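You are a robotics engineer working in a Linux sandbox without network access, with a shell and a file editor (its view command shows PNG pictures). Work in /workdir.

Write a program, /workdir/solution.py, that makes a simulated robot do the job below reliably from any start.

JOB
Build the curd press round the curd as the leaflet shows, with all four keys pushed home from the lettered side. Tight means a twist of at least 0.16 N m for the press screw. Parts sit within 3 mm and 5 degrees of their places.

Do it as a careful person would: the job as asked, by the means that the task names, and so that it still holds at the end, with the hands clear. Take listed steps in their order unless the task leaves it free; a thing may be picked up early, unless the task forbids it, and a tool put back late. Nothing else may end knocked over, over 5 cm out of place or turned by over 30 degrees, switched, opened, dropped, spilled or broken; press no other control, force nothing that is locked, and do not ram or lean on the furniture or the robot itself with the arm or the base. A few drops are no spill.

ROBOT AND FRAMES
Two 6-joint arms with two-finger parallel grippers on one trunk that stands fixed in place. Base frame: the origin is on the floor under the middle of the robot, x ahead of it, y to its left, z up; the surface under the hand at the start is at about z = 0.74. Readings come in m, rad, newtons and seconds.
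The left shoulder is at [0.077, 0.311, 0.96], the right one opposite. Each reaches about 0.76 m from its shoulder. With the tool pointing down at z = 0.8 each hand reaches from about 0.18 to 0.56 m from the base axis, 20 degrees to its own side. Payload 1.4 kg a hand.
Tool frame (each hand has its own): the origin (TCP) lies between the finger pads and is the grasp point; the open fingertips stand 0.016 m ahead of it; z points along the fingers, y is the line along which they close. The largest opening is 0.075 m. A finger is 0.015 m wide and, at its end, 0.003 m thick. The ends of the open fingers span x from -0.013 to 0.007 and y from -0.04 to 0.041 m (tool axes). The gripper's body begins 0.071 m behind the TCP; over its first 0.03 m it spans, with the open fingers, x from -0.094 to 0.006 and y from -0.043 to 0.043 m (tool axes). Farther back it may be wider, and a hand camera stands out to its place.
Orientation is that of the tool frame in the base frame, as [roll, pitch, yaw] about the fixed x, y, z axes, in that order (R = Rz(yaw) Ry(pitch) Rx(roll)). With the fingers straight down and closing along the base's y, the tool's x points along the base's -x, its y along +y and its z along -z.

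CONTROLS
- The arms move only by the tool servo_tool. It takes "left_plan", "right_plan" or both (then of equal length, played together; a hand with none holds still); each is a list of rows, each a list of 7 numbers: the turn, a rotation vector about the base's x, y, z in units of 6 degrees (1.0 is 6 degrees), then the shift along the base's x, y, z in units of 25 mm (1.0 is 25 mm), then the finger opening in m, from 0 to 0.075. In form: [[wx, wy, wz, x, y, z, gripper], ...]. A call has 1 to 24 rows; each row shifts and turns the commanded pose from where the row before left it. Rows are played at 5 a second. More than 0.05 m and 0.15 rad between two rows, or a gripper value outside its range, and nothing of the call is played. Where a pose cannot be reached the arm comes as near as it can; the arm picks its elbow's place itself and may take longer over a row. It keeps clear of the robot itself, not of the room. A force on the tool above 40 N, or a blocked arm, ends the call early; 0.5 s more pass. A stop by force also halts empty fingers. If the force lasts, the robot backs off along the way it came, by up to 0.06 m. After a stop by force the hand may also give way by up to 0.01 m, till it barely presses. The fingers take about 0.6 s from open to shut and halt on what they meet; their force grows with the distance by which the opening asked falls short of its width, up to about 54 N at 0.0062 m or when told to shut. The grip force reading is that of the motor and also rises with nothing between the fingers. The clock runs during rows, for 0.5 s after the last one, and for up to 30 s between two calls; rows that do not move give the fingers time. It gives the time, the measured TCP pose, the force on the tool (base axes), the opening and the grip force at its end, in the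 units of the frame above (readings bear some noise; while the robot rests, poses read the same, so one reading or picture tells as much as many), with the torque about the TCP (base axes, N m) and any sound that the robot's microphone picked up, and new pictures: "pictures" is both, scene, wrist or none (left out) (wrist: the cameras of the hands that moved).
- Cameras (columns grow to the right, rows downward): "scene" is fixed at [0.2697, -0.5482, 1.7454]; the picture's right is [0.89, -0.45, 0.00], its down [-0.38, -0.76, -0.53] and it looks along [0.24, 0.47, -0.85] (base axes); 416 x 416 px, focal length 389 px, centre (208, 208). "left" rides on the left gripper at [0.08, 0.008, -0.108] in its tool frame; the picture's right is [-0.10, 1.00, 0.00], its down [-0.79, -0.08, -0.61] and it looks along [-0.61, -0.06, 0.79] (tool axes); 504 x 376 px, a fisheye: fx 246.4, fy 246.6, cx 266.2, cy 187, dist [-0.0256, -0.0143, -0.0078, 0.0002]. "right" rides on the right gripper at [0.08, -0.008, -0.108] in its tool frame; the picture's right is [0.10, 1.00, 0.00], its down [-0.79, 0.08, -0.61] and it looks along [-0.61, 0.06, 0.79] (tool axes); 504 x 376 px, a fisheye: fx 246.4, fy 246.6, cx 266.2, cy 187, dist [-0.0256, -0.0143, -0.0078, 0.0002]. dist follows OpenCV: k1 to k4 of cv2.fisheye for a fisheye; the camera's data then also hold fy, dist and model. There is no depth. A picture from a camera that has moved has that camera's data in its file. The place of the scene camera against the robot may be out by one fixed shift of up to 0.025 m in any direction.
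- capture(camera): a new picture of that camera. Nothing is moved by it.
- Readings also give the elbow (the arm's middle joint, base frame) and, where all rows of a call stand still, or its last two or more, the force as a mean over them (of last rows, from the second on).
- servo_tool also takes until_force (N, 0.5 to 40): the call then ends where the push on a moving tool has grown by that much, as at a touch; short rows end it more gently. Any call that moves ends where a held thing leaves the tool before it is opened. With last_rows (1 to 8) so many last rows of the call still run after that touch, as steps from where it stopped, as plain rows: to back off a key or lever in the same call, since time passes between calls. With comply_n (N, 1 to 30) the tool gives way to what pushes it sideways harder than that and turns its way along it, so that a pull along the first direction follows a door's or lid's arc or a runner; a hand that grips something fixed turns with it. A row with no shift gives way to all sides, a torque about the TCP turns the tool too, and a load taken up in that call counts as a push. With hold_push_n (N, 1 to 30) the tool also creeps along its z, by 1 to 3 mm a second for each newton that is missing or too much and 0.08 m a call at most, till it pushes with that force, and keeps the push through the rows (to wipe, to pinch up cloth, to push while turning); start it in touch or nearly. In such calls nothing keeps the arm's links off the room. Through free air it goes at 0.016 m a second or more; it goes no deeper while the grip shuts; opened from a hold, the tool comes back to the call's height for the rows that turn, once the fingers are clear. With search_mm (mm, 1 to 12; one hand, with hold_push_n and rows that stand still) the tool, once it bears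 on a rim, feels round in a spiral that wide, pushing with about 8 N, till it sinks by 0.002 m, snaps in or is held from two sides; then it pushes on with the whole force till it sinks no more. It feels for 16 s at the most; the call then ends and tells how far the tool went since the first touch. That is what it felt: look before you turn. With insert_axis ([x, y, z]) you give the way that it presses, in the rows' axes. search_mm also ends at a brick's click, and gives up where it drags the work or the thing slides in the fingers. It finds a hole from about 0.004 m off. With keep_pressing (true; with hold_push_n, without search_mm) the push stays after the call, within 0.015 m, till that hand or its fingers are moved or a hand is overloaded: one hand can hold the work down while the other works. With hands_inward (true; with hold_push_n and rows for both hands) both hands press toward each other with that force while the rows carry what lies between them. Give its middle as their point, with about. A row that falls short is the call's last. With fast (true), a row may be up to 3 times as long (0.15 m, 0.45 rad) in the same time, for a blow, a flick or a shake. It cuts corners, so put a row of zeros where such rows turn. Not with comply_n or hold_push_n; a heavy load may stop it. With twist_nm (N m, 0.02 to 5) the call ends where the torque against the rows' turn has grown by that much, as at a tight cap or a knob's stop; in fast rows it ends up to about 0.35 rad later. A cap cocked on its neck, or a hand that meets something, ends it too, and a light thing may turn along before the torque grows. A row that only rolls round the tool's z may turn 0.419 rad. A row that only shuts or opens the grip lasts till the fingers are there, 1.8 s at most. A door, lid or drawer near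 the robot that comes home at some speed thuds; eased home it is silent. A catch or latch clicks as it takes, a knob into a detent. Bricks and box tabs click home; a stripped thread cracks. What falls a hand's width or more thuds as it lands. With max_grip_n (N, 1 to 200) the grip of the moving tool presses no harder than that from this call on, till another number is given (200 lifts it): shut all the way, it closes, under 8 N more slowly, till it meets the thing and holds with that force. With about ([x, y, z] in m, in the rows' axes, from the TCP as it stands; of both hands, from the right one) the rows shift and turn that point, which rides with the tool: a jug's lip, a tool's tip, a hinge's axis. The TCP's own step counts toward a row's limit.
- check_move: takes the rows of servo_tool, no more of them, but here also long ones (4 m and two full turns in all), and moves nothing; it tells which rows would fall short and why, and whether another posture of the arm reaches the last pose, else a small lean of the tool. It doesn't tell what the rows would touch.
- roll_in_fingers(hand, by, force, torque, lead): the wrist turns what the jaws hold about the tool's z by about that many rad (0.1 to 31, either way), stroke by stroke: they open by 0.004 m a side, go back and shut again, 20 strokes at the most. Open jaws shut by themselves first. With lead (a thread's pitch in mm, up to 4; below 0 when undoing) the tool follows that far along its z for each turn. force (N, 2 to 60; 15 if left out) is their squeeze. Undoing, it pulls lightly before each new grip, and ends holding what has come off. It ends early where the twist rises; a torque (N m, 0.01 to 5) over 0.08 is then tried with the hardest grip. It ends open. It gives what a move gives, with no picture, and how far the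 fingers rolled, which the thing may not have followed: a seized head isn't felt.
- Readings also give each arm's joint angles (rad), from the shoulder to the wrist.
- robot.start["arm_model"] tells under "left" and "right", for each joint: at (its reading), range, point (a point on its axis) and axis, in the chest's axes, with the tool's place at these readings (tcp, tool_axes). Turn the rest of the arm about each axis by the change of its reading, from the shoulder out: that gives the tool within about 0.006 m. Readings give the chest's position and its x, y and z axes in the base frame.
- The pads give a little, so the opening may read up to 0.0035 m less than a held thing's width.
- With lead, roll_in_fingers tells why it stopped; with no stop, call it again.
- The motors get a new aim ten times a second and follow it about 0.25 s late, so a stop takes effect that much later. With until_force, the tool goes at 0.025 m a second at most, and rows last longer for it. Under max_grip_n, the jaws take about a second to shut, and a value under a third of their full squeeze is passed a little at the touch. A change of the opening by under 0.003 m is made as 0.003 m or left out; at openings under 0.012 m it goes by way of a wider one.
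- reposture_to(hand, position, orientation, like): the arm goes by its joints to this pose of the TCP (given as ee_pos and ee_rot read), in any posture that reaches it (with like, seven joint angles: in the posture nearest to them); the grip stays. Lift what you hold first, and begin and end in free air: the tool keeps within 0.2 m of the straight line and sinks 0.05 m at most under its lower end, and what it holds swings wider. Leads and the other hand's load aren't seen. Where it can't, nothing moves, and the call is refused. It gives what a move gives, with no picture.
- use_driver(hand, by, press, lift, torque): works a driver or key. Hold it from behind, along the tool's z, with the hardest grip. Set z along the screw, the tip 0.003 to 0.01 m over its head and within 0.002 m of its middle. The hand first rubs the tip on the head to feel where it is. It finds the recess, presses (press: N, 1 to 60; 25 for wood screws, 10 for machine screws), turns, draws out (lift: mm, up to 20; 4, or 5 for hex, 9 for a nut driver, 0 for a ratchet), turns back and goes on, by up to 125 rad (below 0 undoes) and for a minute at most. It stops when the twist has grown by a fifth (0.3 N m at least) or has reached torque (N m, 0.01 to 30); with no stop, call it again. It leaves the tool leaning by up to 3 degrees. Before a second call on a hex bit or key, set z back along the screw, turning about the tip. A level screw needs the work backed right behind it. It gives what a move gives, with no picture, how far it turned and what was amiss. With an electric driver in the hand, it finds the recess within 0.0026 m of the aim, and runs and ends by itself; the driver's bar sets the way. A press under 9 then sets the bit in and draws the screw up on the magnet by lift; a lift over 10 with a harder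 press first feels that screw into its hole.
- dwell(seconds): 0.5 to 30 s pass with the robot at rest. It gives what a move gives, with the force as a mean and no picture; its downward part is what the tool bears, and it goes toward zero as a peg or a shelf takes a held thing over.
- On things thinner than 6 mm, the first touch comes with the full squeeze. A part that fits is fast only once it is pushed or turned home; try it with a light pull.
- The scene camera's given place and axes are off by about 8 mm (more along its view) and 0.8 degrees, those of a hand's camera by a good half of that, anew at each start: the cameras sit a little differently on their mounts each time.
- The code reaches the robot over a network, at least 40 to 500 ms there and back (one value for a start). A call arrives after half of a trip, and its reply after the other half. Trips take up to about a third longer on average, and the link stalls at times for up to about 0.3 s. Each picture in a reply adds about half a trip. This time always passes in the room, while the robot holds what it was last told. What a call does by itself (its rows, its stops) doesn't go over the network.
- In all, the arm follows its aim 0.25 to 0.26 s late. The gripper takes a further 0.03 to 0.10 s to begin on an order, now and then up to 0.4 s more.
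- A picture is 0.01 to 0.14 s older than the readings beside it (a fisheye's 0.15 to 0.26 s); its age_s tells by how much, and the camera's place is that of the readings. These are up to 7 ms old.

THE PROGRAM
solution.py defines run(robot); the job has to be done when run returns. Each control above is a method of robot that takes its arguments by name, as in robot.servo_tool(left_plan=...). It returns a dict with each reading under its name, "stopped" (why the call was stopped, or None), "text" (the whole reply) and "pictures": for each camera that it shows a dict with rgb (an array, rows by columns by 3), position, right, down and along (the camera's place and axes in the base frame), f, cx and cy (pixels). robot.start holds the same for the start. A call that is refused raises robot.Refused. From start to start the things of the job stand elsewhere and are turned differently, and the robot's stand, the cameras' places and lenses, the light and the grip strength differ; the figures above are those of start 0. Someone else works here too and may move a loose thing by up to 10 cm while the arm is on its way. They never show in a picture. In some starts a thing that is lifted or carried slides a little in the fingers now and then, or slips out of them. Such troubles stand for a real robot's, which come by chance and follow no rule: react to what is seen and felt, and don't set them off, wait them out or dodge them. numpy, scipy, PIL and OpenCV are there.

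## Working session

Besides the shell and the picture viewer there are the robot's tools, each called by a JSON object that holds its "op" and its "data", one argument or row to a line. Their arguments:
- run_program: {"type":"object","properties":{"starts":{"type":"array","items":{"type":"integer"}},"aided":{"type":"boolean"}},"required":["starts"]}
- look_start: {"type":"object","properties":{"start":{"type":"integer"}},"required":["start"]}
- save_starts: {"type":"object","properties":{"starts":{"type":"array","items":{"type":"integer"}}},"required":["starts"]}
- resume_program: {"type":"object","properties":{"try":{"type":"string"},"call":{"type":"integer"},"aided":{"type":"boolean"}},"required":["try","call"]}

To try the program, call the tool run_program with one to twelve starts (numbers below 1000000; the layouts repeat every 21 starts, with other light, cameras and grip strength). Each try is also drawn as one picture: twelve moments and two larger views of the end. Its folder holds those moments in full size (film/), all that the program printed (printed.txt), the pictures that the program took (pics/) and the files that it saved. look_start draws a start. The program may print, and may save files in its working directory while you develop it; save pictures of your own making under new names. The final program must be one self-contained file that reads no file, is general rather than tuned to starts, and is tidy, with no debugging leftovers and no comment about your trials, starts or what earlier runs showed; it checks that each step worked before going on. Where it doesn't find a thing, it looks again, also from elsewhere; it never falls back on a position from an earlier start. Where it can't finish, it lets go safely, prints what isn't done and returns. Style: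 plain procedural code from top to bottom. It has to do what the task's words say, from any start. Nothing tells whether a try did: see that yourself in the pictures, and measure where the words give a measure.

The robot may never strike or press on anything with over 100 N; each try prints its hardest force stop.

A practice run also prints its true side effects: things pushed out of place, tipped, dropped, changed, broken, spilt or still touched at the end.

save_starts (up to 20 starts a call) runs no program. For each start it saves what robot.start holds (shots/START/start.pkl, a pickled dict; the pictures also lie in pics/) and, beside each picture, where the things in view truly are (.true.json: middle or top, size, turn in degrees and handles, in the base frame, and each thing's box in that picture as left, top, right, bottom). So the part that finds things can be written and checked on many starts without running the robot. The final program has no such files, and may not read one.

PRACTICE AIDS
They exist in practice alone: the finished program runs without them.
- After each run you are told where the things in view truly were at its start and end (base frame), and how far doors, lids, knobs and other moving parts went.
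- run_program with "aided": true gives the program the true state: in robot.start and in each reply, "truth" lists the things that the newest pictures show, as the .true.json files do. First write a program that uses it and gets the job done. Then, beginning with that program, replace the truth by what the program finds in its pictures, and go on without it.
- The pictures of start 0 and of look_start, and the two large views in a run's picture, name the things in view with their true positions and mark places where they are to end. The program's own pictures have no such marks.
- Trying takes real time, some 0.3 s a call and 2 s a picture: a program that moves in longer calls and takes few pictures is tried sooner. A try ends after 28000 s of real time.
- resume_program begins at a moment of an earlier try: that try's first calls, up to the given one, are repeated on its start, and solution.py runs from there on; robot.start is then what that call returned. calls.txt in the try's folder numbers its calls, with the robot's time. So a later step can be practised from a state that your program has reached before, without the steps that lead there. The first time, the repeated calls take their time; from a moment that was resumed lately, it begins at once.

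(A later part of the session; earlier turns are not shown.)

```bash
cd /workdir && cat src/g_find.py src/h_room.py
```

```text
# ---------------------------------------------------------------- finding things

# Each colour in log(red / green), log(green / blue) and log brightness: its mean, its scatter, and how the first two go with the third.
COLOURS = {
    "pale": ((0.15, 0.32, 5.11), (0.045, 0.07, 0.28), (-0.22, -0.35)),
    "oak": ((0.32, 0.56, 4.69), (0.065, 0.11, 0.45), (-0.26, -0.24)),
    "walnut": ((0.45, 0.45, 4.13), (0.11, 0.12, 0.5), (-0.14, -0.09)),
    "white": ((0.05, 0.12, 5.25), (0.04, 0.05, 0.26), (-0.1, -0.26)),
    "red": ((0.82, 0.29, 4.31), (0.16, 0.11, 0.4), (-0.22, -0.18)),
    "blue": ((-0.2, -0.16, 4.62), (0.14, 0.11, 0.4), (-0.06, 0.05)),
    "brass": ((0.3, 1.1, 4.52), (0.09, 0.22, 0.4), (-0.29, -0.42)),
    "black": ((0.09, 0.13, 3.9), (0.07, 0.09, 0.45), (0.0, -0.05)),
    "green": ((-0.21, 0.18, 5.02), (0.07, 0.06, 0.4), (0.15, -0.15))}
PASSES_FOR = {"pale": {"oak": 0.4, "white": 0.8}, "oak": {"pale": 0.5, "walnut": 0.4}, "walnut": {"oak": 0.25, "red": 0.2}, "white": {"pale": 0.1}}


def likeness(rgb, colour):
    """How much pixels look like a colour, from 0 to 1."""
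    logs = np.log(np.asarray(rgb, np.float32) + 12)
    a, b, bright = logs[..., 0] - logs[..., 1], logs[..., 1] - logs[..., 2], logs.mean(-1)
    odds = {}
    for name, (mean, scatter, slope) in COLOURS.items():
        c = bright - mean[2]
        square = ((a - mean[0] - slope[0] * c) / scatter[0]) ** 2 + ((b - mean[1] - slope[1] * c) / scatter[1]) ** 2 + (c / scatter[2]) ** 2
        odds[name] = (1 + square / 12) ** -7.5 / float(np.prod(scatter)) ** 0.5
    return sum(odds[name] * share for name, share in {colour: 1.0, **PASSES_FOR.get(colour, {})}.items()) / sum(odds.values())


def colour_match(view, thing, T):
    """How well the colour of a thing shows on its visible faces."""
    skin = thinned(thing.form.skin, 400)
    if thing in job.trays:
        rim = thing.kind.form.points[thing.kind.form.points[:, 2] > -0.1 * MM]
        inner, outer = (pixels(view, carry(inv(view.pose) @ T, rim * scale)) for scale in (0.95, 1.09))
        both = is_clear(view, inner) & is_clear(view, outer)
        return float(np.mean(likeness(sample(view.rgb, inner), "pale") * likeness(sample(view.rgb, outer), "green") * both) / max(both.mean(), 0.1))
    skin = skin[skin[:, 2] > 46 * MM] if thing.form is SCREW else skin
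    for form, place in [(thing.form, T)] + in_the_way(thing, view):
        skin = skin[~hidden_by(form.boxes, carry(inv(place), view.pose[:3, 3]), carry(inv(place) @ T, skin), 0)]
    uv = pixels(view, carry(inv(view.pose) @ T, skin))
    uv = uv[is_clear(view, uv)]
    return float(likeness(sample(view.rgb, uv), thing.kind.colour).mean()) if len(uv) else 0.0


def silhouette(form, R, level):
    """Points round the outline, seen from above, of what reaches up to level, from the shape's middle; and their outward directions."""
    area = np.zeros((1000, 1000), np.uint8)
    boxes = (corners_of(form.boxes) - middle_of(form)) @ R.T
    for corners in boxes[boxes[..., 2].max(1) - boxes[..., 2].min() >= level * MM]:
        cv2.fillConvexPoly(area, cv2.convexHull(np.round(corners[:, :2] * 2000 + 500).astype(np.int32)), 1)
    ring = max(cv2.findContours(area, cv2.RETR_EXTERNAL, cv2.CHAIN_APPROX_NONE)[0], key=len)[:, 0]
    along = np.roll(ring, -3, 0) - np.roll(ring, 3, 0)
    some = np.linspace(0, len(ring), 36, endpoint=False).astype(int) + len(ring) // 72
    return (ring[some] - 500) / 2000, np.arctan2(along[some, 0], -along[some, 1])


def accounted_for(view):
    """Where a picture shows the room beyond the table, or parts that are already known."""
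    covered = np.zeros_like(view.clear)
    green = cv2.morphologyEx((likeness(view.rgb, "green") > 0.7).astype(np.uint8), cv2.MORPH_OPEN, np.ones((5, 5)))
    patches = [p for p in cv2.findContours(green, cv2.RETR_EXTERNAL, cv2.CHAIN_APPROX_SIMPLE)[0] if cv2.contourArea(p) > 2500]
    if patches:
        table = cv2.fillConvexPoly(covered.copy(), cv2.convexHull(np.vstack(patches)), 1)
        covered = 1 - cv2.dilate(table, np.ones((25, 25)))
    for form, T in [(thing.form, pose_of(thing)) for thing in known_things() if thing not in job.trays] + cleats():
        for box in form.boxes:
            points = carry(inv(view.pose) @ T, np.stack(np.meshgrid(*np.linspace(*box, 3).T), -1).reshape(-1, 3))
            if points[:, 2].min() > 0:
                cv2.fillConvexPoly(covered, cv2.convexHull(np.round(pixels(view, points)).astype(np.int32)), 1)
    return covered


def top_view(view, plane, cell, colour):
    """For a grid of points on a level: how much an edge shows there in each of twelve directions, and how much a colour."""
    uv = pixels(view, carry(inv(view.pose), plane))
    clear = (cv2.erode(is_clear(view, uv).astype(np.uint8), np.ones((3, 3))) > 0) & (sample(view.taken, uv) == 0)
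    rgb = sample(cv2.GaussianBlur(view.rgb, (0, 0), max(0.5, 0.3 * cell / MM)), uv).astype(np.float32)
    channels = cv2.transform(rgb, MIX)
    channels /= cv2.GaussianBlur(channels[..., 0], (0, 0), 2.0)[..., None] + 40
    du, dv = (cv2.Scharr(channels, -1, *order, scale=1 / 32) for order in ((1, 0), (0, 1)))
    cosine, sine = (du * du - dv * dv).sum(-1), (2 * du * dv).sum(-1)
    strength = np.hypot(cosine, sine) + (0.6 * EDGE_FLOOR) ** 2
    edges = [np.maximum(cosine * float(np.cos(2 * a)) + sine * float(np.sin(2 * a)), 0) / strength for a in np.arange(12) * np.pi / 12]
    return [np.where(clear, cv2.blur(edge ** 3, (3, 3)), 0.2) for edge in edges], np.where(clear, likeness(rgb, colour), 0.3)


def guesses(view, kind, R, levels, period, region, count):
    """The places within region where a top view of the picture looks most like a kind of part lying as R."""
    size = norm(kind.form.high - kind.form.low)
    cell = float(np.clip(size / 60, 1.5 * MM, 5 * MM))
    rim = int(size / 2 / cell) + 4
    xs, ys = (np.arange(a - rim * cell, b + rim * cell, cell) for a, b in zip(*region))
    yaws = np.arange(0, period, np.clip(4 * cell / size / DEG, 3, 10)) * DEG
    merit = np.zeros((len(yaws), (len(ys) - 2 * rim) // 2, (len(xs) - 2 * rim) // 2), np.float32)

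    def at(image, offset):
        j, i = rim + np.round(offset).astype(int)
        return image[i::2, j::2][:merit.shape[1], :merit.shape[2]]

    for level in levels:
        plane = np.stack(np.broadcast_arrays(xs[None], ys[:, None], (TABLE + TRAY) / 2 + level * MM), -1)
        edges, colour = top_view(view, plane, cell, kind.colour)
        points, outward = silhouette(kind.form, R, level)
        for total, yaw in zip(merit, yaws):
            for point, a in zip(points @ rz(yaw)[:2, :2].T / cell, outward + yaw):
                step = 2 * np.array([np.cos(a), np.sin(a)])
                total += at(edges[round(a / np.pi * 12) % 12], point) + 0.6 * at(colour, point - step) - 0.4 * at(colour, point + step)
    found = []
    for _ in range(count):
        k, i, j = np.unravel_index(merit.argmax(), merit.shape)
        point = plane[rim + 2 * i, rim + 2 * j]
        sight = point - view.pose[:3, 3]
        point = point + sight / sight[2] * (ground(point[None])[0] - (TABLE + TRAY) / 2) * (size < 0.28)
        found.append((merit[k, i, j] / len(levels), frame(point, rz(yaws[k]) @ R) @ frame(-middle_of(kind.form))))
        merit[np.abs(wrap(yaws - yaws[k], period * DEG)) < 20 * DEG, max(0, i - 2):i + 3, max(0, j - 2):j + 3] = 0
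    return found


def ground(points, racks=()):
    """The height of the table, of a tray or of one of the racks under points."""
    height = np.full(len(points), TABLE)
    for form, T in [(tray.kind.form, tray.local) for tray in job.trays if tray.local is not None] + list(racks):
        local = carry(inv(T), points)[:, :2]
        for low, high in form.boxes:
            height[((local >= low[:2]) & (local <= high[:2])).all(1)] = TRAY + high[2]
    return height


def settled(thing, T):
    """The pose in which a thing comes to rest from T, and how closely that is known."""
    form = thing.form
    if thing in job.trays or form is BASE:
        return frame([*T[:2, 3], TABLE + 45 * MM if form is BASE else TRAY], rz(yaw_of(T))), (0.2, 0.5)
    body = np.vstack([form.points, form.skin])
    centre = -8 * MM * Y if "key" in thing.name else 44 * MM * Z if form is SCREW else middle_of(form)
    racks = cleats() if form is END_BOARD and abs(T[2, 2]) < 0.7 else ()
    T = pad_at_rest(T) if form is PAD else T
    for _ in range(0 if form is PAD else 3):
        points = carry(T, body)
        need = ground(points, racks) - points[:, 2]
        arms = (points - carry(T, centre))[need > need.max() - 20 * MM]
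        need = need[need > need.max() - 20 * MM]
        some = slice(None, None, max(1, len(need) // 250))
        tilt_x, tilt_y, rise = linprog([0, 0, 1], -np.column_stack([arms[:, 1], -arms[:, 0], np.ones(len(arms))])[some], -need[some],
                                       bounds=[(-0.12, 0.12)] * 2 + [(None, None)]).x
        T = shifted(pivot(carry(T, centre), [tilt_x, tilt_y, 0]) @ T, rise * Z)
        if np.hypot(tilt_x, tilt_y) < 0.01:
            break
    heights = ground(np.vstack([carry(T, body) + 3 * MM * way for way in (X, -X, Y, -Y)]), racks)
    return T, (5, 2.5) if np.ptp(heights) > 0 or form is SCREW else (1.5, 0.7) if "key" in thing.name else (0.4, 0.5)


def pad_at_rest(T):
    """The pad is alike at both ends and all round: its top is taken to be up, or toward the robot if it lies. It is too stubby to lean on an edge."""
    R = FLAT if abs(T[2, 2]) > 0.7 else rz(np.arctan2(T[0, 2], -T[1, 2]) % np.pi - np.pi) @ ON_SIDE
    middle = carry(T, middle_of(PAD))
    return frame([*middle[:2], ground(middle + 4.5 * MM * np.array([X, -X, Y, -Y])).max() + 9.3 * MM], R) @ frame(-middle_of(PAD))


def lay(thing, T, yaw_doubt=4, place_doubt=5):
    """Believe that a thing lies at rest about at T."""
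    T, (tilt_doubt, height_doubt) = settled(thing, T)
    M = lever(T[:3, 3] - carry(T, middle_of(thing.form)))
    attach(thing, None, T, M @ spread([tilt_doubt, tilt_doubt, yaw_doubt], [place_doubt, place_doubt, height_doubt]) @ M.T)


def overlaps(thing, T):
    """Whether a thing at T would share its room with another part."""
    points = carry(T, thinned(thing.form.skin, 200))
    return any(inside(carry(inv(pose_of(other)), points), other.form.boxes).mean() > 0.12
               for other in known_things() if other is not thing and other not in job.trays and other.form is not HOLDER)


def evidence(view, thing, found):
    """How well a fit bears out that the thing is there, from 0 to 1, and how much that counts."""
    whole = SimpleNamespace(**{**vars(view), "clear": np.ones_like(view.clear)})
    points, tangents, weights = outline(whole, thing.form, found.pose)
    if found.length < 25:
        return 0.0, 0.0
    share = found.length / max(found.length, weights @ drawn(view, found.pose, points, tangents)[2])
    sharpness = min(1.0, 0.3 / norm(found.pose[:3, 3] - view.pose[:3, 3]))
    return found.score * min(1.0, 0.4 + colour_match(view, thing, found.pose)) - 0.003 * found.strain, (share * sharpness) ** 2


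def verdict(marks):
    score, weight = np.array(marks).T
    return (score @ weight + 0.03) / (weight.sum() + 0.15)


def find(thing, views, region, least=0.37, count=6):
    """Search the views for a thing where it last was and within region; if it gets at least that mark, learn its pose."""
    options = [] if thing.local is None else [(np.inf, pose_of(thing), views[0])]
    parent, local, thing.local = thing.parent, thing.local, None
    for view in views:
        view.pose = pose_of(view.camera)
        view.taken = accounted_for(view)
        for rest in thing.kind.rests:
            options += [(merit, T, view) for merit, T in guesses(view, thing.kind, *rest, region, count)]
    best, tried = (0.0, None), []
    for _, T, view in sorted(options, key=lambda o: -o[0]):
        if len(tried) >= 2 * count or any(norm(gap(T, U)[3:]) < 4 * MM and norm(gap(T, U)[:3]) < 6 * DEG for U in tried):
            continue
        lay(thing, T)
        if overlaps(thing, thing.local):
            continue
        tried.append(T)
        found = sighting(view, thing)
        marks = [evidence(view, thing, found)]
        if marks[0][0] < max(0.3, best[0] - 0.1):
            continue
        lay(thing, found.pose, 1.5, 1.5)
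        marks += [evidence(other, thing, sighting(other, thing)) for other in views if other is not view]
        if verdict(marks) > best[0] and not overlaps(thing, thing.local):
            best = verdict(marks), thing.local
    thing.mark = best[0]
    if best[0] < least:
        attach(thing, parent, local, spread(2, 2))
        return False
    lay(thing, best[1], 2, 2)
    for view in views:
        observe(view, thing)
    thing.lost, thing.seat = False, None
    return True


def credible(found):
    return found.score > 0.45 and found.length > 30 and found.strain < 40


def observe(view, thing):
    """Learn from a picture where a thing is, if it shows about where it is believed to be."""
    found = sighting(view, thing)
    if credible(found):
        learn(*found.lesson)


def keep_view(arm):
    """The arm's newest picture, with its camera's pose as an unknown of its own, so that it stays of use."""
    view, here = arm.view, pose_of(arm.camera)
    view.camera = add_node(None, here, np.zeros((6, 6)))
    copy = np.eye(len(job.covariance))
    copy[view.camera.slot] = sensitivity(arm.camera, here[:3, 3])
    job.covariance = copy @ job.covariance @ copy.T
    return view


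def add_thing(name, side=0):
    job.things.append(add_node(None, None, np.zeros((6, 6)), name=name, kind=KINDS[name], form=KINDS[name].form, seat=None,
                               lost=True, confirmed=False, side=side, detours=0, balks=0, misses=[], stopovers=[]))
    return job.things[-1]


def find_tray(arm, tray, views):
    """Find a tray by its outline and its racked parts together, and then each of these parts in its rack."""
    racks = [(name, frame(np.array(place) * MM, R)) for name, place, R in RACKS[arm.name]]
    tray.form = laden(tray.kind.form, [(KINDS[name].form, T) for name, T in racks])
    found = any(find(tray, [view], side_region(arm, 0.3, 0.62, 0.15, 0.5)) for view in views)
    for view in views * found:
        get_bearings(view)
        observe(view, tray)
    tray.form = tray.kind.form
    if found:
        parts = [add_thing(name, arm.side) for name, _ in racks]
        for part, (_, T) in zip(parts, racks):
            attach(part, tray, T, spread([0.6, 0.6, 0.8], [1.2, 1.2, 0.4]))
            part.lost = False
        for part, view in itertools.product(parts, views):
            observe(view, part)
    return found


def table_top(views):
    """The least and the greatest x and y at which the pictures show the table."""
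    grid = np.stack(np.meshgrid(np.arange(0.1, 0.8, 0.004), np.arange(-0.8, 0.8, 0.004), TABLE), -1)[:, :, 0]
    places = [pixels(view, carry(inv(pose_of(view.camera)), grid)) for view in views]
    green = sum((likeness(sample(view.rgb, uv), "green") > 0.7) & is_clear(view, uv) for view, uv in zip(views, places))
    bare = cv2.morphologyEx((green > 1).astype(np.uint8), cv2.MORPH_OPEN, np.ones((5, 5))) > 0
    return np.percentile(np.vstack([grid[bare], *(pose_of(tray)[:3, 3] for tray in job.trays)])[:, :2], [0.2, 99.8], axis=0)


def overhang(points):
    """For each set of points, how far it reaches beyond the table's edge."""
    return np.maximum(job.top[0] - points[..., :2], points[..., :2] - job.top[1]).max((-2, -1))


def side_region(arm, near=0.24, far=0.68, inner=0.0, outer=0.6):
    return (near, min(inner * arm.side, outer * arm.side)), (far, max(inner * arm.side, outer * arm.side))


def keyhole_signs(view, base):
    """For each keyhole that a picture could show: its side of the base, how much it shows there (-1 to 1), and how much that counts."""
    view.pose, T, signs = pose_of(view.camera), pose_of(base), []
    eye = carry(inv(T), view.pose[:3, 3])
    for end, side in itertools.product(BOTH, BOTH):
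        hole = np.array([100 * end, 65 * side, -18.7]) * MM
        patch = hole + np.array([[[x + dx, 0, dz] for dx in (-2, 0, 2) for dz in (-2, 0, 2)] for x in (0, -11, 11)]) * MM
        uv = pixels(view, carry(inv(view.pose) @ T, patch))
        size = 9 * MM * side * unit(eye - hole)[1] / norm(eye - hole) * view.focal[0]
        hidden = any(hidden_by(form.boxes, carry(inv(U), view.pose[:3, 3]), carry(inv(U) @ T, hole[None]), 4 * MM)[0] for form, U in in_the_way(base, view))
        if size > 2.5 and is_clear(view, uv).all() and not hidden:
            light = sample(view.rgb, uv).mean((1, 2)) + 3
            signs.append((side, np.clip((0.85 - light[0] / light[1:].min()) / 0.15, -1, 1), size - 2))
    return signs


# ---------------------------------------------------------------- room to move

def solid(*blocks):
    return SimpleNamespace(boxes=np.array(blocks), low=np.min(blocks, (0, 1)), high=np.max(blocks, (0, 1)))


TRUNK = solid(block(280, 860, 800, 865, x=28), block(70, 70, 860, 1500, x=-30))
BEYOND_REACH = solid(*[block(400, 800, 740, top, x=near + 200, y=y) for near, top, y in ((690, 785, -400), (710, 835, -400), (740, 1000, -400), (760, 1000, 400))])
LINK = solid(block(300, 80, -40, 75, x=125))
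BERTH = 50 * MM
LOOSE_ROOM = np.array([[-1.5], [1.5]]) * MM


def gripper_solid(opening):
    reach = opening / MM / 2
    return solid(*[block(8 - back, thick, top, bottom, x=(8 + back) / 2, y=s * (reach + thick / 2)) for s in BOTH
                   for back, thick, top, bottom in ((-16, 4, 2, 16), (-30, 7, -14, 2), (-50, 15, -35, -14), (-78, 24, -60, -35))],
                 block(106, 100, -101, -60, x=-41), block(76, 76, -275, -101, x=-44), block(115, 40, -150, -100, x=48))


def gripper_balls(opening):
    """Balls, as x, y, z and radius in the tool's frame, that cover the gripper."""
    balls = [(x, s * (opening / MM / 2 + r), z, r) for s in BOTH
             for z, back, r in ((15.3, -8, 1.5), (8, -13, 2), (0, -20, 2.6), (-10, -28, 3.2), (-22, -38, 5), (-36, -54, 8), (-50, -70, 11.5))
             for x in np.linspace(back + r, 9 - r, 4)]
    balls += [(x, s * (opening / MM / 2 + y), z, 5) for s in BOTH for x, y, z in ((4, 19, -56), (-72, 19, -56), (-92, 19, -65), (-92, 5, -65))]
    balls += [(x, y, -76, 20) for x in (-78, -53, -28, -3) for y in (-34, 0, 34)]
    balls += [(-44, 0, -110, 48), (-44, 0, -160, 48), (87, 0, -117, 28), (55, 0, -128, 18), (25, 0, -135, 18)]
    return np.array(balls) * MM


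def posture(arm, T):
    """The joint readings at which the tool truly is at T."""
    return joints_for(arm.side, inv(pose_of(arm.parent)) @ T) - true_joints(arm, 0)


def tool_at(arm, q):
    return pose_of(arm.parent) @ chain(arm.side, true_joints(arm, q))[2]


def arm_solids(arm, q, opening):
    axes, points, T = chain(arm.side, true_joints(arm, q))
    shoulder = pose_of(arm.parent)
    links = [(unit(b - a), a) for a, b in zip(points[1:3], points[2:4])]
    return [(gripper_solid(opening), shoulder @ T)] + [
        (LINK, shoulder @ frame(start, np.column_stack([way, axes[1], np.cross(way, axes[1])]))) for way, start in links]


def other_arm(arm):
    return job.arms[arm is job.arms[0]]


def cleats():
    return [(solid(*CLEATS[hand]), tray.local) for hand, tray in zip(HANDS, job.trays) if tray.local is not None]


def obstacles(*but):
    """The shapes and poses of all that the arms have to keep clear of, besides each other; a lost thing counts where it last was."""
    things = [(thing.form if thing.parent or thing in (job.base, *job.trays) else solid(*thing.form.boxes + LOOSE_ROOM), pose_of(thing))
              for thing in known_things() if thing not in but]
    return things + cleats() + [(TRUNK, np.eye(4)), (BEYOND_REACH, np.eye(4))]


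def box_distance(points, low, high):
    beyond = np.maximum(low.astype(np.float32) - points, points - high.astype(np.float32))
    outside = np.maximum(beyond, 0)
    return np.sqrt(np.einsum("ij,ij->i", outside, outside)) + np.minimum(np.maximum(np.maximum(beyond[:, 0], beyond[:, 1]), beyond[:, 2]), 0)


def clearance(centres, radii, solids, far=50 * MM, floor=TABLE):
    """For each set of balls, the least distance to the table and the solids, up to far."""
    flat = centres.reshape(-1, 3).astype(np.float32)
    radii = np.broadcast_to(radii, centres.shape[:-1]).ravel().astype(np.float32)
    room = np.minimum(flat[:, 2] - floor - radii, far)
    for form, T in solids:
        corners = carry(T, corners_of([np.array([form.low, form.high])])[0])
        near = np.arange(len(flat))
        for axis in (2, 1, 0):
            near = near[np.abs(flat[near, axis] - corners[:, axis].mean()) < np.ptp(corners[:, axis]) / 2 + radii[near] + far]
        local = carry(inv(T), flat[near]).astype(np.float32)
        for box in form.boxes if len(near) else ():
            room[near] = np.minimum(room[near], box_distance(local, *box) - radii[near])
    return room.reshape(centres.shape[:-1]).min(-1, initial=far)


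def arm_room(arm, q, opening, solids, load=(), **bounds):
    """The clearance of an arm at each of the postures q; load are points that ride with the tool."""
    _, points, T = chain(arm.side, true_joints(arm, q))
    balls = np.vstack([gripper_balls(opening), np.pad(np.reshape(load, (-1, 3)), ((0, 0), (0, 1)))])
    links = [points[..., 2, :] + share * (points[..., 3, :] - points[..., 2, :]) for share in (0, 0.25, 0.5, 0.75, 1)]
    centres = np.concatenate([carry(T, balls[:, :3]), np.stack(links, -2)], -2)
    return clearance(carry(pose_of(arm.parent), centres), np.r_[balls[:, 3], [55 * MM] * 5], solids, **bounds)


def arm_gap(arm, q, solids):
    """How much more than their berth lies between an arm at each of the postures q and the solids of the other one."""
    return arm_room(arm, q, WIDE, solids, load_of(arm), far=job.berth + 30 * MM, floor=0) - job.berth


def load_of(arm):
    if arm.held is None:
        return ()
    return carry(arm.held.local, thinned(arm.held.form.points, 150))


def raised(arm, q, height, inward):
    """A posture with the tool higher up and nearer the shoulder, leaning outward as far as that takes."""
    T = tool_at(arm, q)
    across = unit(np.cross(T[:3, 3] - pose_of(arm.parent)[:3, 3], Z))
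    options = posture(arm, nudged(T, np.array([[*across * lean, *(np.cross(across, Z) * inward + height * Z)] for lean in np.arange(0, 1, 0.1)])))
    possible = (leeway(options) > min(0.05, leeway(q)) - 1e-6) & (np.abs(options - q).max(1) < 1.5)
    return options[possible.argmax()] if possible.any() else q - [0, height / 0.4, 0, 0, 0, 0]


def arch(start, over_start, over_goal, goal):
    t = np.linspace(0, 1, 16 + int(np.abs(goal - start) @ [25, 25, 20, 10, 10, 8]))[:, None]
    s = 1 - t
    return s ** 5 * start + (5 * s ** 4 * t + 10 * s ** 3 * t ** 2) * over_start + (10 * s ** 2 * t ** 3 + 5 * s * t ** 4) * over_goal + t ** 5 * goal


def route(arm, goal, opening):
    """Postures that lead clear of everything to the posture goal, arching as high as needed; None if there are none."""
    other, load, ends = other_arm(arm), load_of(arm), np.array([arm.q, goal])
    solids, screens = obstacles(arm.held), arm_solids(other, other.q, other.width)

    def rooms(q):
        return np.array([arm_room(arm, q, opening, solids, load) - 20 * MM, arm_gap(arm, q, screens)])

    at_ends = rooms(ends)[:, None]
    lifts = np.array([(0, 0), (30, 0), (60, 0), (100, 0), (70, 60), (150, 0), (140, 100), (220, 0), (200, 160)]) * MM
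    overs = [[raised(arm, q, *lift) for lift in lifts] for q in ends]
    best = -7 * MM, None
    for i, j in sorted(itertools.product(range(len(lifts)), repeat=2), key=lambda pair: pair[0] ** 2 + pair[1] ** 2):
        path = arch(arm.q, overs[0][i], overs[1][j], goal)
        if leeway(path).min() < min(0.03, leeway(ends).min()) - 0.01:
            continue
        away = norm(tool_at(arm, path)[:, None, :3, 3] - tool_at(arm, ends)[:, :3, 3])
        spare = (rooms(path) - np.minimum(0, (at_ends - 1 * MM + 0.15 * away).min(-1))).min()
        best = max(best, (spare, path), key=lambda pair: pair[0])
        if spare >= -1e-6:
            break
    return best[1]
```

```bash
cd /workdir && cat src/i_grasp.py; cat dev/study.py
```

```text
# ---------------------------------------------------------------- choosing a grasp

PAD_POINT = 10 * MM
OPENING_ROOM = 9 * MM


def pinches(points, axes, width, leans=range(-48, 49, 6), skews=(0,), top=1000, spare=0):
    """Tool poses in a part's frame that close along the axes at the points (x, y, z in mm, and a cost), at many leans.

    A skewed tool comes at the part askew, with a wider span, and the part rights itself between the closing fingers.
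    """
    axis, point, flip, lean, skew = map(np.array, zip(*itertools.product(axes, points, BOTH, leans, skews)))
    closing, down = axis * flip[:, None], np.where(np.abs(axis[:, 2:]) > 0.9, Y, -Z)
    R = np.stack([np.cross(closing, down), closing, down], -1) @ ry(lean * DEG)
    tool, gripped = (frame(point[:, :3] * MM, axes) @ frame(-PAD_POINT * Z) for axes in (R @ rx(skew * DEG), R))
    bite = top - (carry(tool, [[0, s * width * MM / 2, 16 * MM] for s in BOTH])[..., 2] / MM).max(1)
    cost = point[:, 3] + np.abs(skew) / 15 + np.maximum(8 - bite, 0) / 8
    span = width + spare + 6 * np.ceil(np.abs(skew) / 12)
    return tuple(column[bite > 3] for column in (tool, gripped, np.full(len(R), width * MM), span * MM, cost))


def either_way_up(form, group):
    """Grasps, and the same ones from below, for a part that is alike upside down; once in the hand, it counts as held from above."""
    tool, *rest = group
    return group, (pivot(middle_of(form), np.pi * X) @ tool, *rest)


def grasp_table(*groups):
    tool, gripped, width, span, cost = map(np.concatenate, zip(*groups))
    return SimpleNamespace(tool=tool, gripped=gripped, width=width, span=span, cost=cost)


def some_of(table, rows):
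    return SimpleNamespace(**{name: column[rows] for name, column in vars(table).items()})


def unhindered(form, table):
    """Those of the grasps with which a part stays clear of the gripper's body."""
    body = gripper_balls(WIDE)
    body = body[body[:, 2] < -60 * MM]
    return some_of(table, clearance(carry(table.tool, body[:, :3]), body[:, 3], [(form, np.eye(4))], floor=-1) > 3 * MM)


ALL_ROUND = rz(np.arange(12) * np.pi / 12) @ Y
SKEWS = range(-24, 25, 6)
STEEP = range(-78, 79, 6)
ASLANT = [lean * s for lean in (42, 48, 54, 60, 66, 78, 90) for s in BOTH]
KEY_GRASPS = grasp_table(pinches([(0, y, z, abs(y + 11) / 20 + (z - 2) / 10) for y in (-11, -15, -19) for z in (2, 4, 6)], [X], 16, STEEP))
GRASPS = {
    "base": grasp_table(pinches([(x, 0, -4, abs(x) / 15) for x in (0, -12, 12)], [Y], 60.4, skews=(0, -8, 8))),
    "plate": grasp_table(pinches([(x, 0, z, abs(x) / 40) for x in (0, -15, 15, -30, 30) for z in (12, 13)], [Y], 57, skews=SKEWS, top=12)),
    "curd": grasp_table(pinches([(x, 0, z, abs(x) / 12 + (z - 20) / 20) for x in (0, -8, 8) for z in (20, 28)], [Y], 54, skews=SKEWS, top=40)),
    "side board": grasp_table(pinches([(x, 0, z, abs(x) / 50 + abs(z - 68) / 30) for x in (0, -25, 25) for z in (64, 68, 70, 72)], [Y], 14, skews=SKEWS, top=74)),
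    "end board": grasp_table(pinches([(0, y, z, abs(y) / 25 + abs(z - 56) / 30) for y in (0, -12, 12) for z in (52, 56, 58, 60)], [X], 10, skews=SKEWS, top=62),
                             *either_way_up(END_BOARD, pinches([(x, 0, z, 2) for x in (-6.5, -5, 5, 6.5) for z in (40, 52)], [Y], 70, ASLANT))),
    "follower": grasp_table(pinches([(0, 0, 22, 0), (0, 0, 26, 0.3)], ALL_ROUND, 32)),
    "pad": grasp_table(pinches([(0, 0, z, (z - 15) / 6) for z in (15, 17, 19)], ALL_ROUND, 18, STEEP),
                       pinches([(0, 4, z, 0.3) for z in (9.5, 13)], [X], 18, STEEP), pinches([(0, y, 9.5, 0.5) for y in (2, 4.5)], [Z], 19, range(108, 253, 6))),
    "upright": unhindered(UPRIGHT, grasp_table(pinches([(0, 0, z, abs(z - 100) / 100) for z in (70, 85, 100, 115, 125)], [Y], 26, range(-90, 91, 3)))),
    "long key": KEY_GRASPS,
    "short key": KEY_GRASPS,
    "beam": grasp_table(pinches([(x, 0, z, abs(x) / 50 + (z - 11) / 40) for x in (0, -20, 20, -40, 40) for z in (11, 15, 19)], [Y], 40, skews=SKEWS, top=22)),
    "screw": grasp_table(pinches([(0, 0, 57, 0)], [Y], 14), pinches([(0, y, 55, 0.2) for y in (0, -4, 4)], [X], 56, range(-126, 127, 6), (0, -12, 12), spare=5),
                         pinches([(0, y, 12, 1.5) for y in (-2, 2)], [X], 14.2, (-99, -90, -81, 81, 90, 99)))}


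def opening_for(width):
    return min(width + OPENING_ROOM, WIDE)


def rate_poses(arm, T, width, solids, rated):
    """Lower the marks in rated by how cramped the arm is with the tool at T; minus infinity where it cannot be there."""
    live = np.isfinite(rated)
    marks = np.full(rated.shape, -np.inf)
    for size in np.unique(width):
        some = live & (width == size)
        q = posture(arm, T[some])
        free = leeway(q)
        room = np.full(len(q), -1.0)
        room[free > 0.03] = arm_room(arm, q[free > 0.03], opening_for(size), solids)
        marks[some] = np.where(room > -1 * MM, -np.maximum(5 * np.maximum(0.2 - free, 0), np.maximum(1 - room / (5 * MM), 0) ** 2), -np.inf)
    return np.minimum(rated, marks)


def ways_out(T):
    """Three directions in which the hand may leave a pose: backward, slanting and upward."""
    return np.array([unit(-T[..., :3, 2] * (1 - share) + Z * share) for share in (0, 0.5, 1)])


def rate_visit(arm, T, width, solids, rated):
    """Rate tool poses that the open hand has to get to or leave, for each of its ways out."""
    rated = rate_poses(arm, T, width, solids, rated)
    marks = np.array([rated - 0.02 * i for i in range(3)])
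    for (i, way), distance in itertools.product(enumerate(ways_out(T)), (15 * MM, 45 * MM)):
        marks[i] = rate_poses(arm, shifted(T, way * distance), width, solids, marks[i])
    return marks


def rate_pick(arm, table, T, solids, way=Z):
    """Marks for taking a thing that lies at T with each grasp, and drawing it out along way."""
    tools = T @ table.tool
    marks = rate_poses(arm, shifted(tools, 25 * MM * way), table.span, [], np.where(tools[..., 2, 2] < -0.3, 0.0, -np.inf))
    return rate_visit(arm, tools, table.span, solids, marks) - table.cost / 2 - 0.3 * (1 + tools[..., 2, 2])


def rate_place(arm, table, T, before, solids):
    """Marks for bringing a thing by way of the poses before to T with each grasp, and leaving it there."""
    tools = T @ table.gripped
    marks = np.zeros(tools.shape[:-2])
    for U in (*before, T):
        marks = rate_poses(arm, U @ table.gripped, table.width - OPENING_ROOM, solids, marks)
    return rate_visit(arm, tools, table.width, solids, marks) - table.cost / 2 - 0.3 * (1 + tools[..., 2, 2])


def seat_for(thing, on, place, R, way=-Z, depth=5, lead=(0, 0, 0), slant=(0, 0, 0), shoves=(), rest=0, drop=0, cost=0.0):
    """A place (mm) for a part on another (None: the room): how it is turned, and the way and depth that it goes in.

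    With a lead, the part is offered that far aside and slanted by so many degrees, so that one corner, its toe,
    goes in first; the shoves (N), one after the other, take the toe into the seat's corner.
    With a rest, the hand lets go so many mm short of the place and then pokes the part home; with a drop, it lets it fall that far.
    """
    local, aside = frame((np.array(place) - rest * way) * MM, R), np.array(lead) * MM
    corners = carry(local, corners_of(thing.form.boxes).reshape(-1, 3))
    front = corners[corners @ way > (corners @ way).max() - 0.5 * MM]
    middle, half = (front.max(0) + front.min(0)) / 2, np.ptp(front, axis=0) / 2
    return Node(on=on, local=local, way=way, depth=(depth - rest) * MM, rest=rest * MM, drop=drop * MM, cost=cost, aside=aside,
                slant=np.sign(aside) * slant * DEG, shoves=[-np.sign(aside) * shove for shove in shoves],
                toe=carry(inv(local), middle - np.sign(aside) * half), foot=carry(inv(local), middle), sole=carry(inv(local), front))


def moved_seat(seat, by):
    """The seat as if it lay elsewhere; its mouth moves only sideways."""
    return Node(**{**vars(seat), "local": shifted(seat.local, by), "depth": seat.depth + by @ seat.way})


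def seat_pose(seat):
    return pose_of(seat.on) @ seat.local


def seat_way(seat):
    return pose_of(seat.on)[:3, :3] @ seat.way


def entry_pose(seat, deep, aside=0.0, slanted=0.0):
    """The pose of a part whose toe has gone deep past the seat's mouth, with shares of the seat's lead and slant."""
    local = pivot(carry(seat.local, seat.toe), np.cross(seat.way, seat.slant * slanted)) @ seat.local
    return pose_of(seat.on) @ shifted(local, seat.way * (deep - seat.depth) + seat.aside * aside)


def misfit(thing, seat):
    """How far a part is short of its seat, how far beside its line, and how much it is turned from it."""
    T, home, way = pose_of(thing), seat_pose(seat), seat_way(seat)
    off = carry(home, seat.foot) - carry(T, seat.foot)
    angle = np.arccos(min(1.0, abs(T[:3, 2] @ home[:3, 2]))) if thing.name in ("pad", "screw") else norm(gap(T, home)[:3])
    return off @ way, norm(off - way * (off @ way)), angle


def sunk(thing, seat, point):
    """How far a point of a part's sole has gone past the mouth of its seat."""
    return seat.depth - (carry(seat_pose(seat), point) - carry(pose_of(thing), point)) @ seat_way(seat)


def engaged(thing, seat):
    """Whether a part is already some way into a seat."""
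    short, beside, angle = misfit(thing, seat)
    return seat.on is not None and short < seat.depth - 6 * MM and beside < 3 * MM and angle < 8 * DEG


def rate_seat(arm, thing, table, seat, solids):
    entry = [entry_pose(seat, -15 * MM, 1, 1), entry_pose(seat, 0, 1, 1), entry_pose(seat, 0), entry_pose(seat, seat.depth / 2)]
    before = [pose_of(thing)] if engaged(thing, seat) else entry
    return rate_place(arm, table, seat_pose(seat), before, solids).max(0) - seat.cost


def is_roomy(form, spots, solids, room):
    """For each of the spots, whether a thing there has level ground and nothing else that far all round it."""
    points = carry(spots, thinned(form.points, 60))
    heights = np.array([ground((points + room * way).reshape(-1, 3)).reshape(points.shape[:2]) for way in (X, -X, Y, -Y)])
    return (np.ptp(heights, axis=(0, 2)) == 0) & (clearance(points + (room + 8 * MM) * Z, 0, solids) > room + 6 * MM)


def free_spots(thing, solids):
    """Poses in which a thing could be put down on the level, clear of everything else. The stubby pad may be let go aslant."""
    form, rng, count = thing.form, np.random.default_rng(thing.detours + len(thing.misses)), 3000
    rests = np.array([R for R, _, _ in thing.kind.rests if form is not SCREW or R is not FLAT])
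    R = rz(rng.uniform(0, 2 * np.pi, count)) @ rests[rng.integers(len(rests), size=count)]
    R = turn(rng.uniform(-1, 1, (count, 3)) * 15 * DEG * (form is PAD)) @ R
    middles = rng.uniform([0.34, -0.48, 0], [0.58, 0.48, 0], (count, 3))
    middles[::3, :2] = carry(thing.origin, middle_of(form))[:2] + rng.normal(0, 30 * MM, (count // 3, 2))
    spots = frame(middles, R) @ frame(-middle_of(form))
    points = carry(spots, thinned(form.points, 60))
    spots = shifted(spots, (ground(middles) - points[..., 2].min(1))[:, None] * Z)
    return spots[(points[..., 0].min(1) > 0.29) & (overhang(points) < -20 * MM) & is_roomy(form, spots, solids, 6 * MM)]


def rate_stopovers(thing, spots, seats, solids):
    """For each spot, the mark of the best way on from there to one of the seats, if need be by way of a spot that is much like it."""
    table, marks = GRASPS[thing.name], np.full(len(spots), -6.0)
    if thing.form is PAD:
        spots = np.array([pad_at_rest(T) for T in spots])
    for arm in job.arms if seats else ():
        place = np.max([rate_seat(arm, thing, table, seat, solids) for seat in seats], 0)
        rows = best_rows(place)
        marks = np.maximum(marks, (rate_pick(arm, some_of(table, rows), spots[:, None], solids).max(0) + place[rows]).max(1, initial=-np.inf))
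    return np.maximum(marks, (marks - 2 - np.linalg.norm(spots[:, None] - spots, axis=(2, 3))).max(1))


def plan_move(thing, seats):
    """The best arm and grasp to take a thing to one of the seats; else to a stopover or a free spot, to take it anew there.

    Grasps like those that have missed count for less, and so does each further detour. Where the fingers
    reach too far past the thing to put it down anywhere, it is let go a little above the ground.
    """
    solids, options = obstacles(thing), [(-np.inf, None, 0, None)]
    if thing.parent in job.arms:
        arms, picks = [thing.parent], [np.zeros(1)]
        table = grasp_table((inv(thing.local)[None], inv(thing.local)[None], [thing.parent.grip_width], [thing.parent.grip_width], [0.0]))
        options.append((-20, thing.parent, 0, seat_for(thing, None, thing.origin[:3, 3] / MM, thing.origin[:3, :3])))
    else:
        arms, table = job.arms, GRASPS[thing.name]
        thing.origin, thing.awkward = pose_of(thing), False
        missed = sum(np.exp(-np.square((pose_of(thing) @ table.tool - T) * [2, 2, 2, 50]).sum((1, 2))) for T in thing.misses)
        picks = [rate_pick(arm, table, pose_of(thing), solids, -seat_way(thing.seat) if thing.seat else Z).max(0) - missed for arm in arms]
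    detours = [(seat, rate_stopovers(thing, seat_pose(seat)[None], seats, solids)[0] - 0.7) for seat in thing.stopovers if not engaged(thing, seat)]
    for (arm, pick), (seat, onward) in itertools.product(zip(arms, picks), [] if thing.awkward else [(seat, 0) for seat in seats] + detours):
        rows = np.flatnonzero(np.isfinite(pick))
        if len(rows):
            marks = pick[rows] + rate_seat(arm, thing, some_of(table, rows), seat, solids) + onward
            options.append((marks.max(), arm, rows[marks.argmax()], seat))
    spots, toll = None, 0.5 + 0.4 * max(0, thing.detours - 1)
    for batch, enough in enumerate((-1.3, -2.2, -3, -4)):
        best = max(option[0] for option in options)
        if best > enough + 0.5 - toll - min((seat.cost for seat in seats), default=0):
            break
        spots = free_spots(thing, solids) if spots is None else spots
        some = shifted(spots[120 * batch:120 * batch + 120], (best <= -20) * batch * 3 * MM * Z)
        if not len(some):
            break
        by_the_press = (np.abs(carry(inv(pose_of(job.base)), some[:, :3, 3]))[:, :2] < (0.22, 0.17)).all(1) * len(job.built) > 2
        onward = rate_stopovers(thing, some, seats, solids) - 0.3 * ~is_roomy(thing.form, some, solids, 18 * MM) - 0.4 * by_the_press
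        for arm, pick in zip(arms, picks):
            rows = best_rows(pick)
            if len(rows):
                marks = rate_place(arm, some_of(table, rows), some[:, None], [shifted(some[:, None], 20 * MM * Z)], solids).max(0)
                marks += pick[rows] + onward[:, None] - toll
                k, i = np.unravel_index(marks.argmax(), marks.shape)
                options.append((marks[k, i], arm, rows[i], seat_for(thing, None, some[k, :3, 3] / MM, some[k, :3, :3])))
    mark, arm, row, seat = max(options, key=lambda option: option[0])
    if arm is None:
        lose(thing, f"no hand can take the {thing.name} to its place")
    return SimpleNamespace(mark=mark, arm=arm, grasp=some_of(table, [row]), seat=seat)


def best_rows(marks, count=30):
    """The best few grasps, and a spread of the others that are possible."""
    order = np.argsort(-marks)[:np.isfinite(marks).sum()]
    return np.unique(np.r_[order[:count // 2], order[:len(order) // 2 + 1:max(1, len(order) // count)]])


FINGERTIPS = np.array([(x, s * y, z) for x, y, z in ((-6.3, 1.5, 14.2), (7.5, 2, 16.3), (8, 6.3, -12.7), (-41, 2, -26)) for s in BOTH]) * MM
KEY_END = -22 * MM * Y


def plan_poke(key, seat):
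    """The arm, and its tool's pose when the key is home, for pushing the key with shut fingertips while the camera sees it from the side."""
    way, end = seat_way(seat), carry(seat_pose(seat), KEY_END)
    swing, lean, roll = np.array(list(itertools.product(range(-45, 46, 15), range(15, 66, 10), range(-180, 180, 15)))).T
    R = aim(np.arctan2(way[1], way[0]) / DEG + swing, lean, roll)
    shares = np.exp((way @ R) @ FINGERTIPS.T / (1.5 * MM))
    tips = shares @ FINGERTIPS / shares.sum(1, keepdims=True)
    tools, options = frame(end, R) @ frame(-tips), []
    for arm in job.arms:
        marks = np.where(tips[:, 2] > 13.5 * MM, 0.0, -np.inf)
        for back in np.linspace(-4 * MM, misfit(key, seat)[0] + 15 * MM, 3):
            marks = rate_poses(arm, shifted(tools, -back * way), np.full(len(R), -OPENING_ROOM), obstacles(key), marks)
        marks -= (unit(carry(tools, arm.camera.local[:3, 3]) - end - 25 * MM * way) @ way) ** 2 + 0.3 * (1 - way @ R[:, :, 2].T)
        options.append((marks.max(), arm, tools[marks.argmax()]))
    mark, arm, T = max(options, key=lambda option: option[0])
    if not np.isfinite(mark):
        raise Trouble(f"no hand can push the {key.name} home")
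    return arm, T
exec(open('/workdir/dev/det.py').read().split('def detect_all')[0])
def world(s):
    S=survey(s);fresh(S[0]);job.trays=[];by={}
    for n,T,tilt in truth_poses(S):
        t=add_thing(NAME[n]);t.local=T;t.lost=False;t.tilt=tilt;by.setdefault(t.name,[]).append(t)
        if 'tray' in t.name: job.trays.append(t)
    for t in job.things:
        if t.name in('curd','plate','follower','beam') and t.tilt>2: t.local=settled(t,t.local)[0]
        if 'key' in t.name: t.local=frame(carry(t.local,middle_of(t.form)),job.trays[1].local[:3,:3]@rz(-np.pi/2))@frame(-middle_of(t.form))
    return by
H2=[rz(0),rz(np.pi)];H4=[rz(k*np.pi/2) for k in range(4)];K4=[ry(k*np.pi/2) for k in range(4)]
def steps(by):
    o=lambda n:sorted(by[n],key=lambda t:t.local[0,3]) if n in by else []
    L=[(by['plate'][0],[((0,0,-3),R) for R in H2],-Z,3),(by['curd'][0],[((0,0,8),R) for R in H2],-Z,5)]
    L+=[(o('side board')[0],[((0,-37.4,-12),H2[0])],-Z,12),(o('side board')[1],[((0,37.4,-12),H2[1])],-Z,12)]
    L+=[(t,[((50*s,0,0),R) for R in H2],-Z,62) for t,s in zip(o('end board'),(1,-1))]
    L+=[(by['follower'][0],[((0,0,48),R) for R in H2],-Z,14)]
    L+=[(t,[((0,0,71),rz(a)) for a in np.arange(0,6.28,np.pi/2)],-Z,8) for t in o('pad')]
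    L+=[(t,[((100*s,0,-32),R) for R in H2],-Z,32) for t,s in zip(o('upright'),(1,-1))]
    for t,s in zip(o('long key'),(1,-1)):
        L+=[(t,[((100*s,-65-30,-18.7),R) for R in K4],Y,58),(t,[((100*s,-65,-18.7),R) for R in K4],Y,15)]
    L+=[(by['beam'][0],[((0,0,100.5),R) for R in H2],-Z,46)]
    L+=[(t,[((100*s,-20,127.5),R) for R in K4],Y,31) for t,s in zip(o('short key'),(1,-1))]
    return L
def trial(s,x,y,yaw,only=None,verbose=False):
    by=world(s);base=by['base'][0];out=[]
    for dy in sorted(np.arange(-.1,.1,.005),key=abs):
        B=frame([x,y+dy,.785],rz(yaw*DEG))
        if clearance(carry(B,BASE.points[::5])[None]+.005*Z,0,[(t.form,t.local) for t in job.things if t is not base],.03)[0]>.0049 and clearance(carry(B,BASE.points[::5])[None]+.02*Z,0,[(t.form,shifted(t.local,.015*Z)) for t in job.things if t is not base],.03)[0]>.015: break
    base.local=B;out.append(f'y{B[1,3]:.3f}')
    for t,places,way,depth in steps(by):
        seats=[seat_on(base,p,R,way,depth) for p,R in places]
        msg=t.name[:2]
        for _ in range(3*(only is None or t.name in only)):
            try: P=plan_move(t,seats)
            except Trouble: msg+='X';break
            msg+=f'{P.arm.name[0].upper()}{abs(P.mark):.1f}'
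            if verbose:
                T0=t.local@P.grasp.tool[0];T1=seat_pose(P.seat)@P.grasp.gripped[0]
                print(t.name,round(P.mark,2),'pt',np.round(carry(P.grasp.gripped[0],PAD_POINT*Z)/MM),'lean',round(np.arccos(-T0[2,2])/DEG),round(np.arccos(-T1[2,2])/DEG),'camlow',T0[2,0]<0,T1[2,0]<0,T1[:3,3],posture(P.arm,T1).round(2))
            t.local=seat_pose(P.seat)
            if P.seat.final: break
        else: msg+='!'
        if only is None or t.name in only: out.append(msg)
        if msg[-1] in 'X!': t.local=seat_pose(seats[0])
        t.seat=seats[0]
    return out
def why(arm,T,opening,but=()):
    q=posture(arm,T)
    if leeway(q)<0: return f'IK{leeway(q):.2f} {q.round(1)}'
    _,points,U=chain(arm.side,true_joints(arm,q));balls=gripper_balls(opening)
    links=[points[2]+s*(points[3]-points[2]) for s in (0,.25,.5,.75,1)]
    C=carry(pose_of(arm.parent),np.vstack([carry(U,balls[:,:3]),links]));r=np.r_[balls[:,3],[.055]*5]
    names=['table']+[t.name for t in job.things if t.local is not None and t not in but]+['cleat','cleat','trunk','far']
    R=np.array([clearance(C[:,None],r[:,None],[])]+[clearance(C[:,None],r[:,None],[o]) for o in obstacles(*but)])
    k,i=np.unravel_index(R.argmin(),R.shape)
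    return f'lw{leeway(q):.2f} {R.min()/MM:.1f} {names[k]} {(balls[i]/MM).round() if i<len(balls) else "link"}'
```

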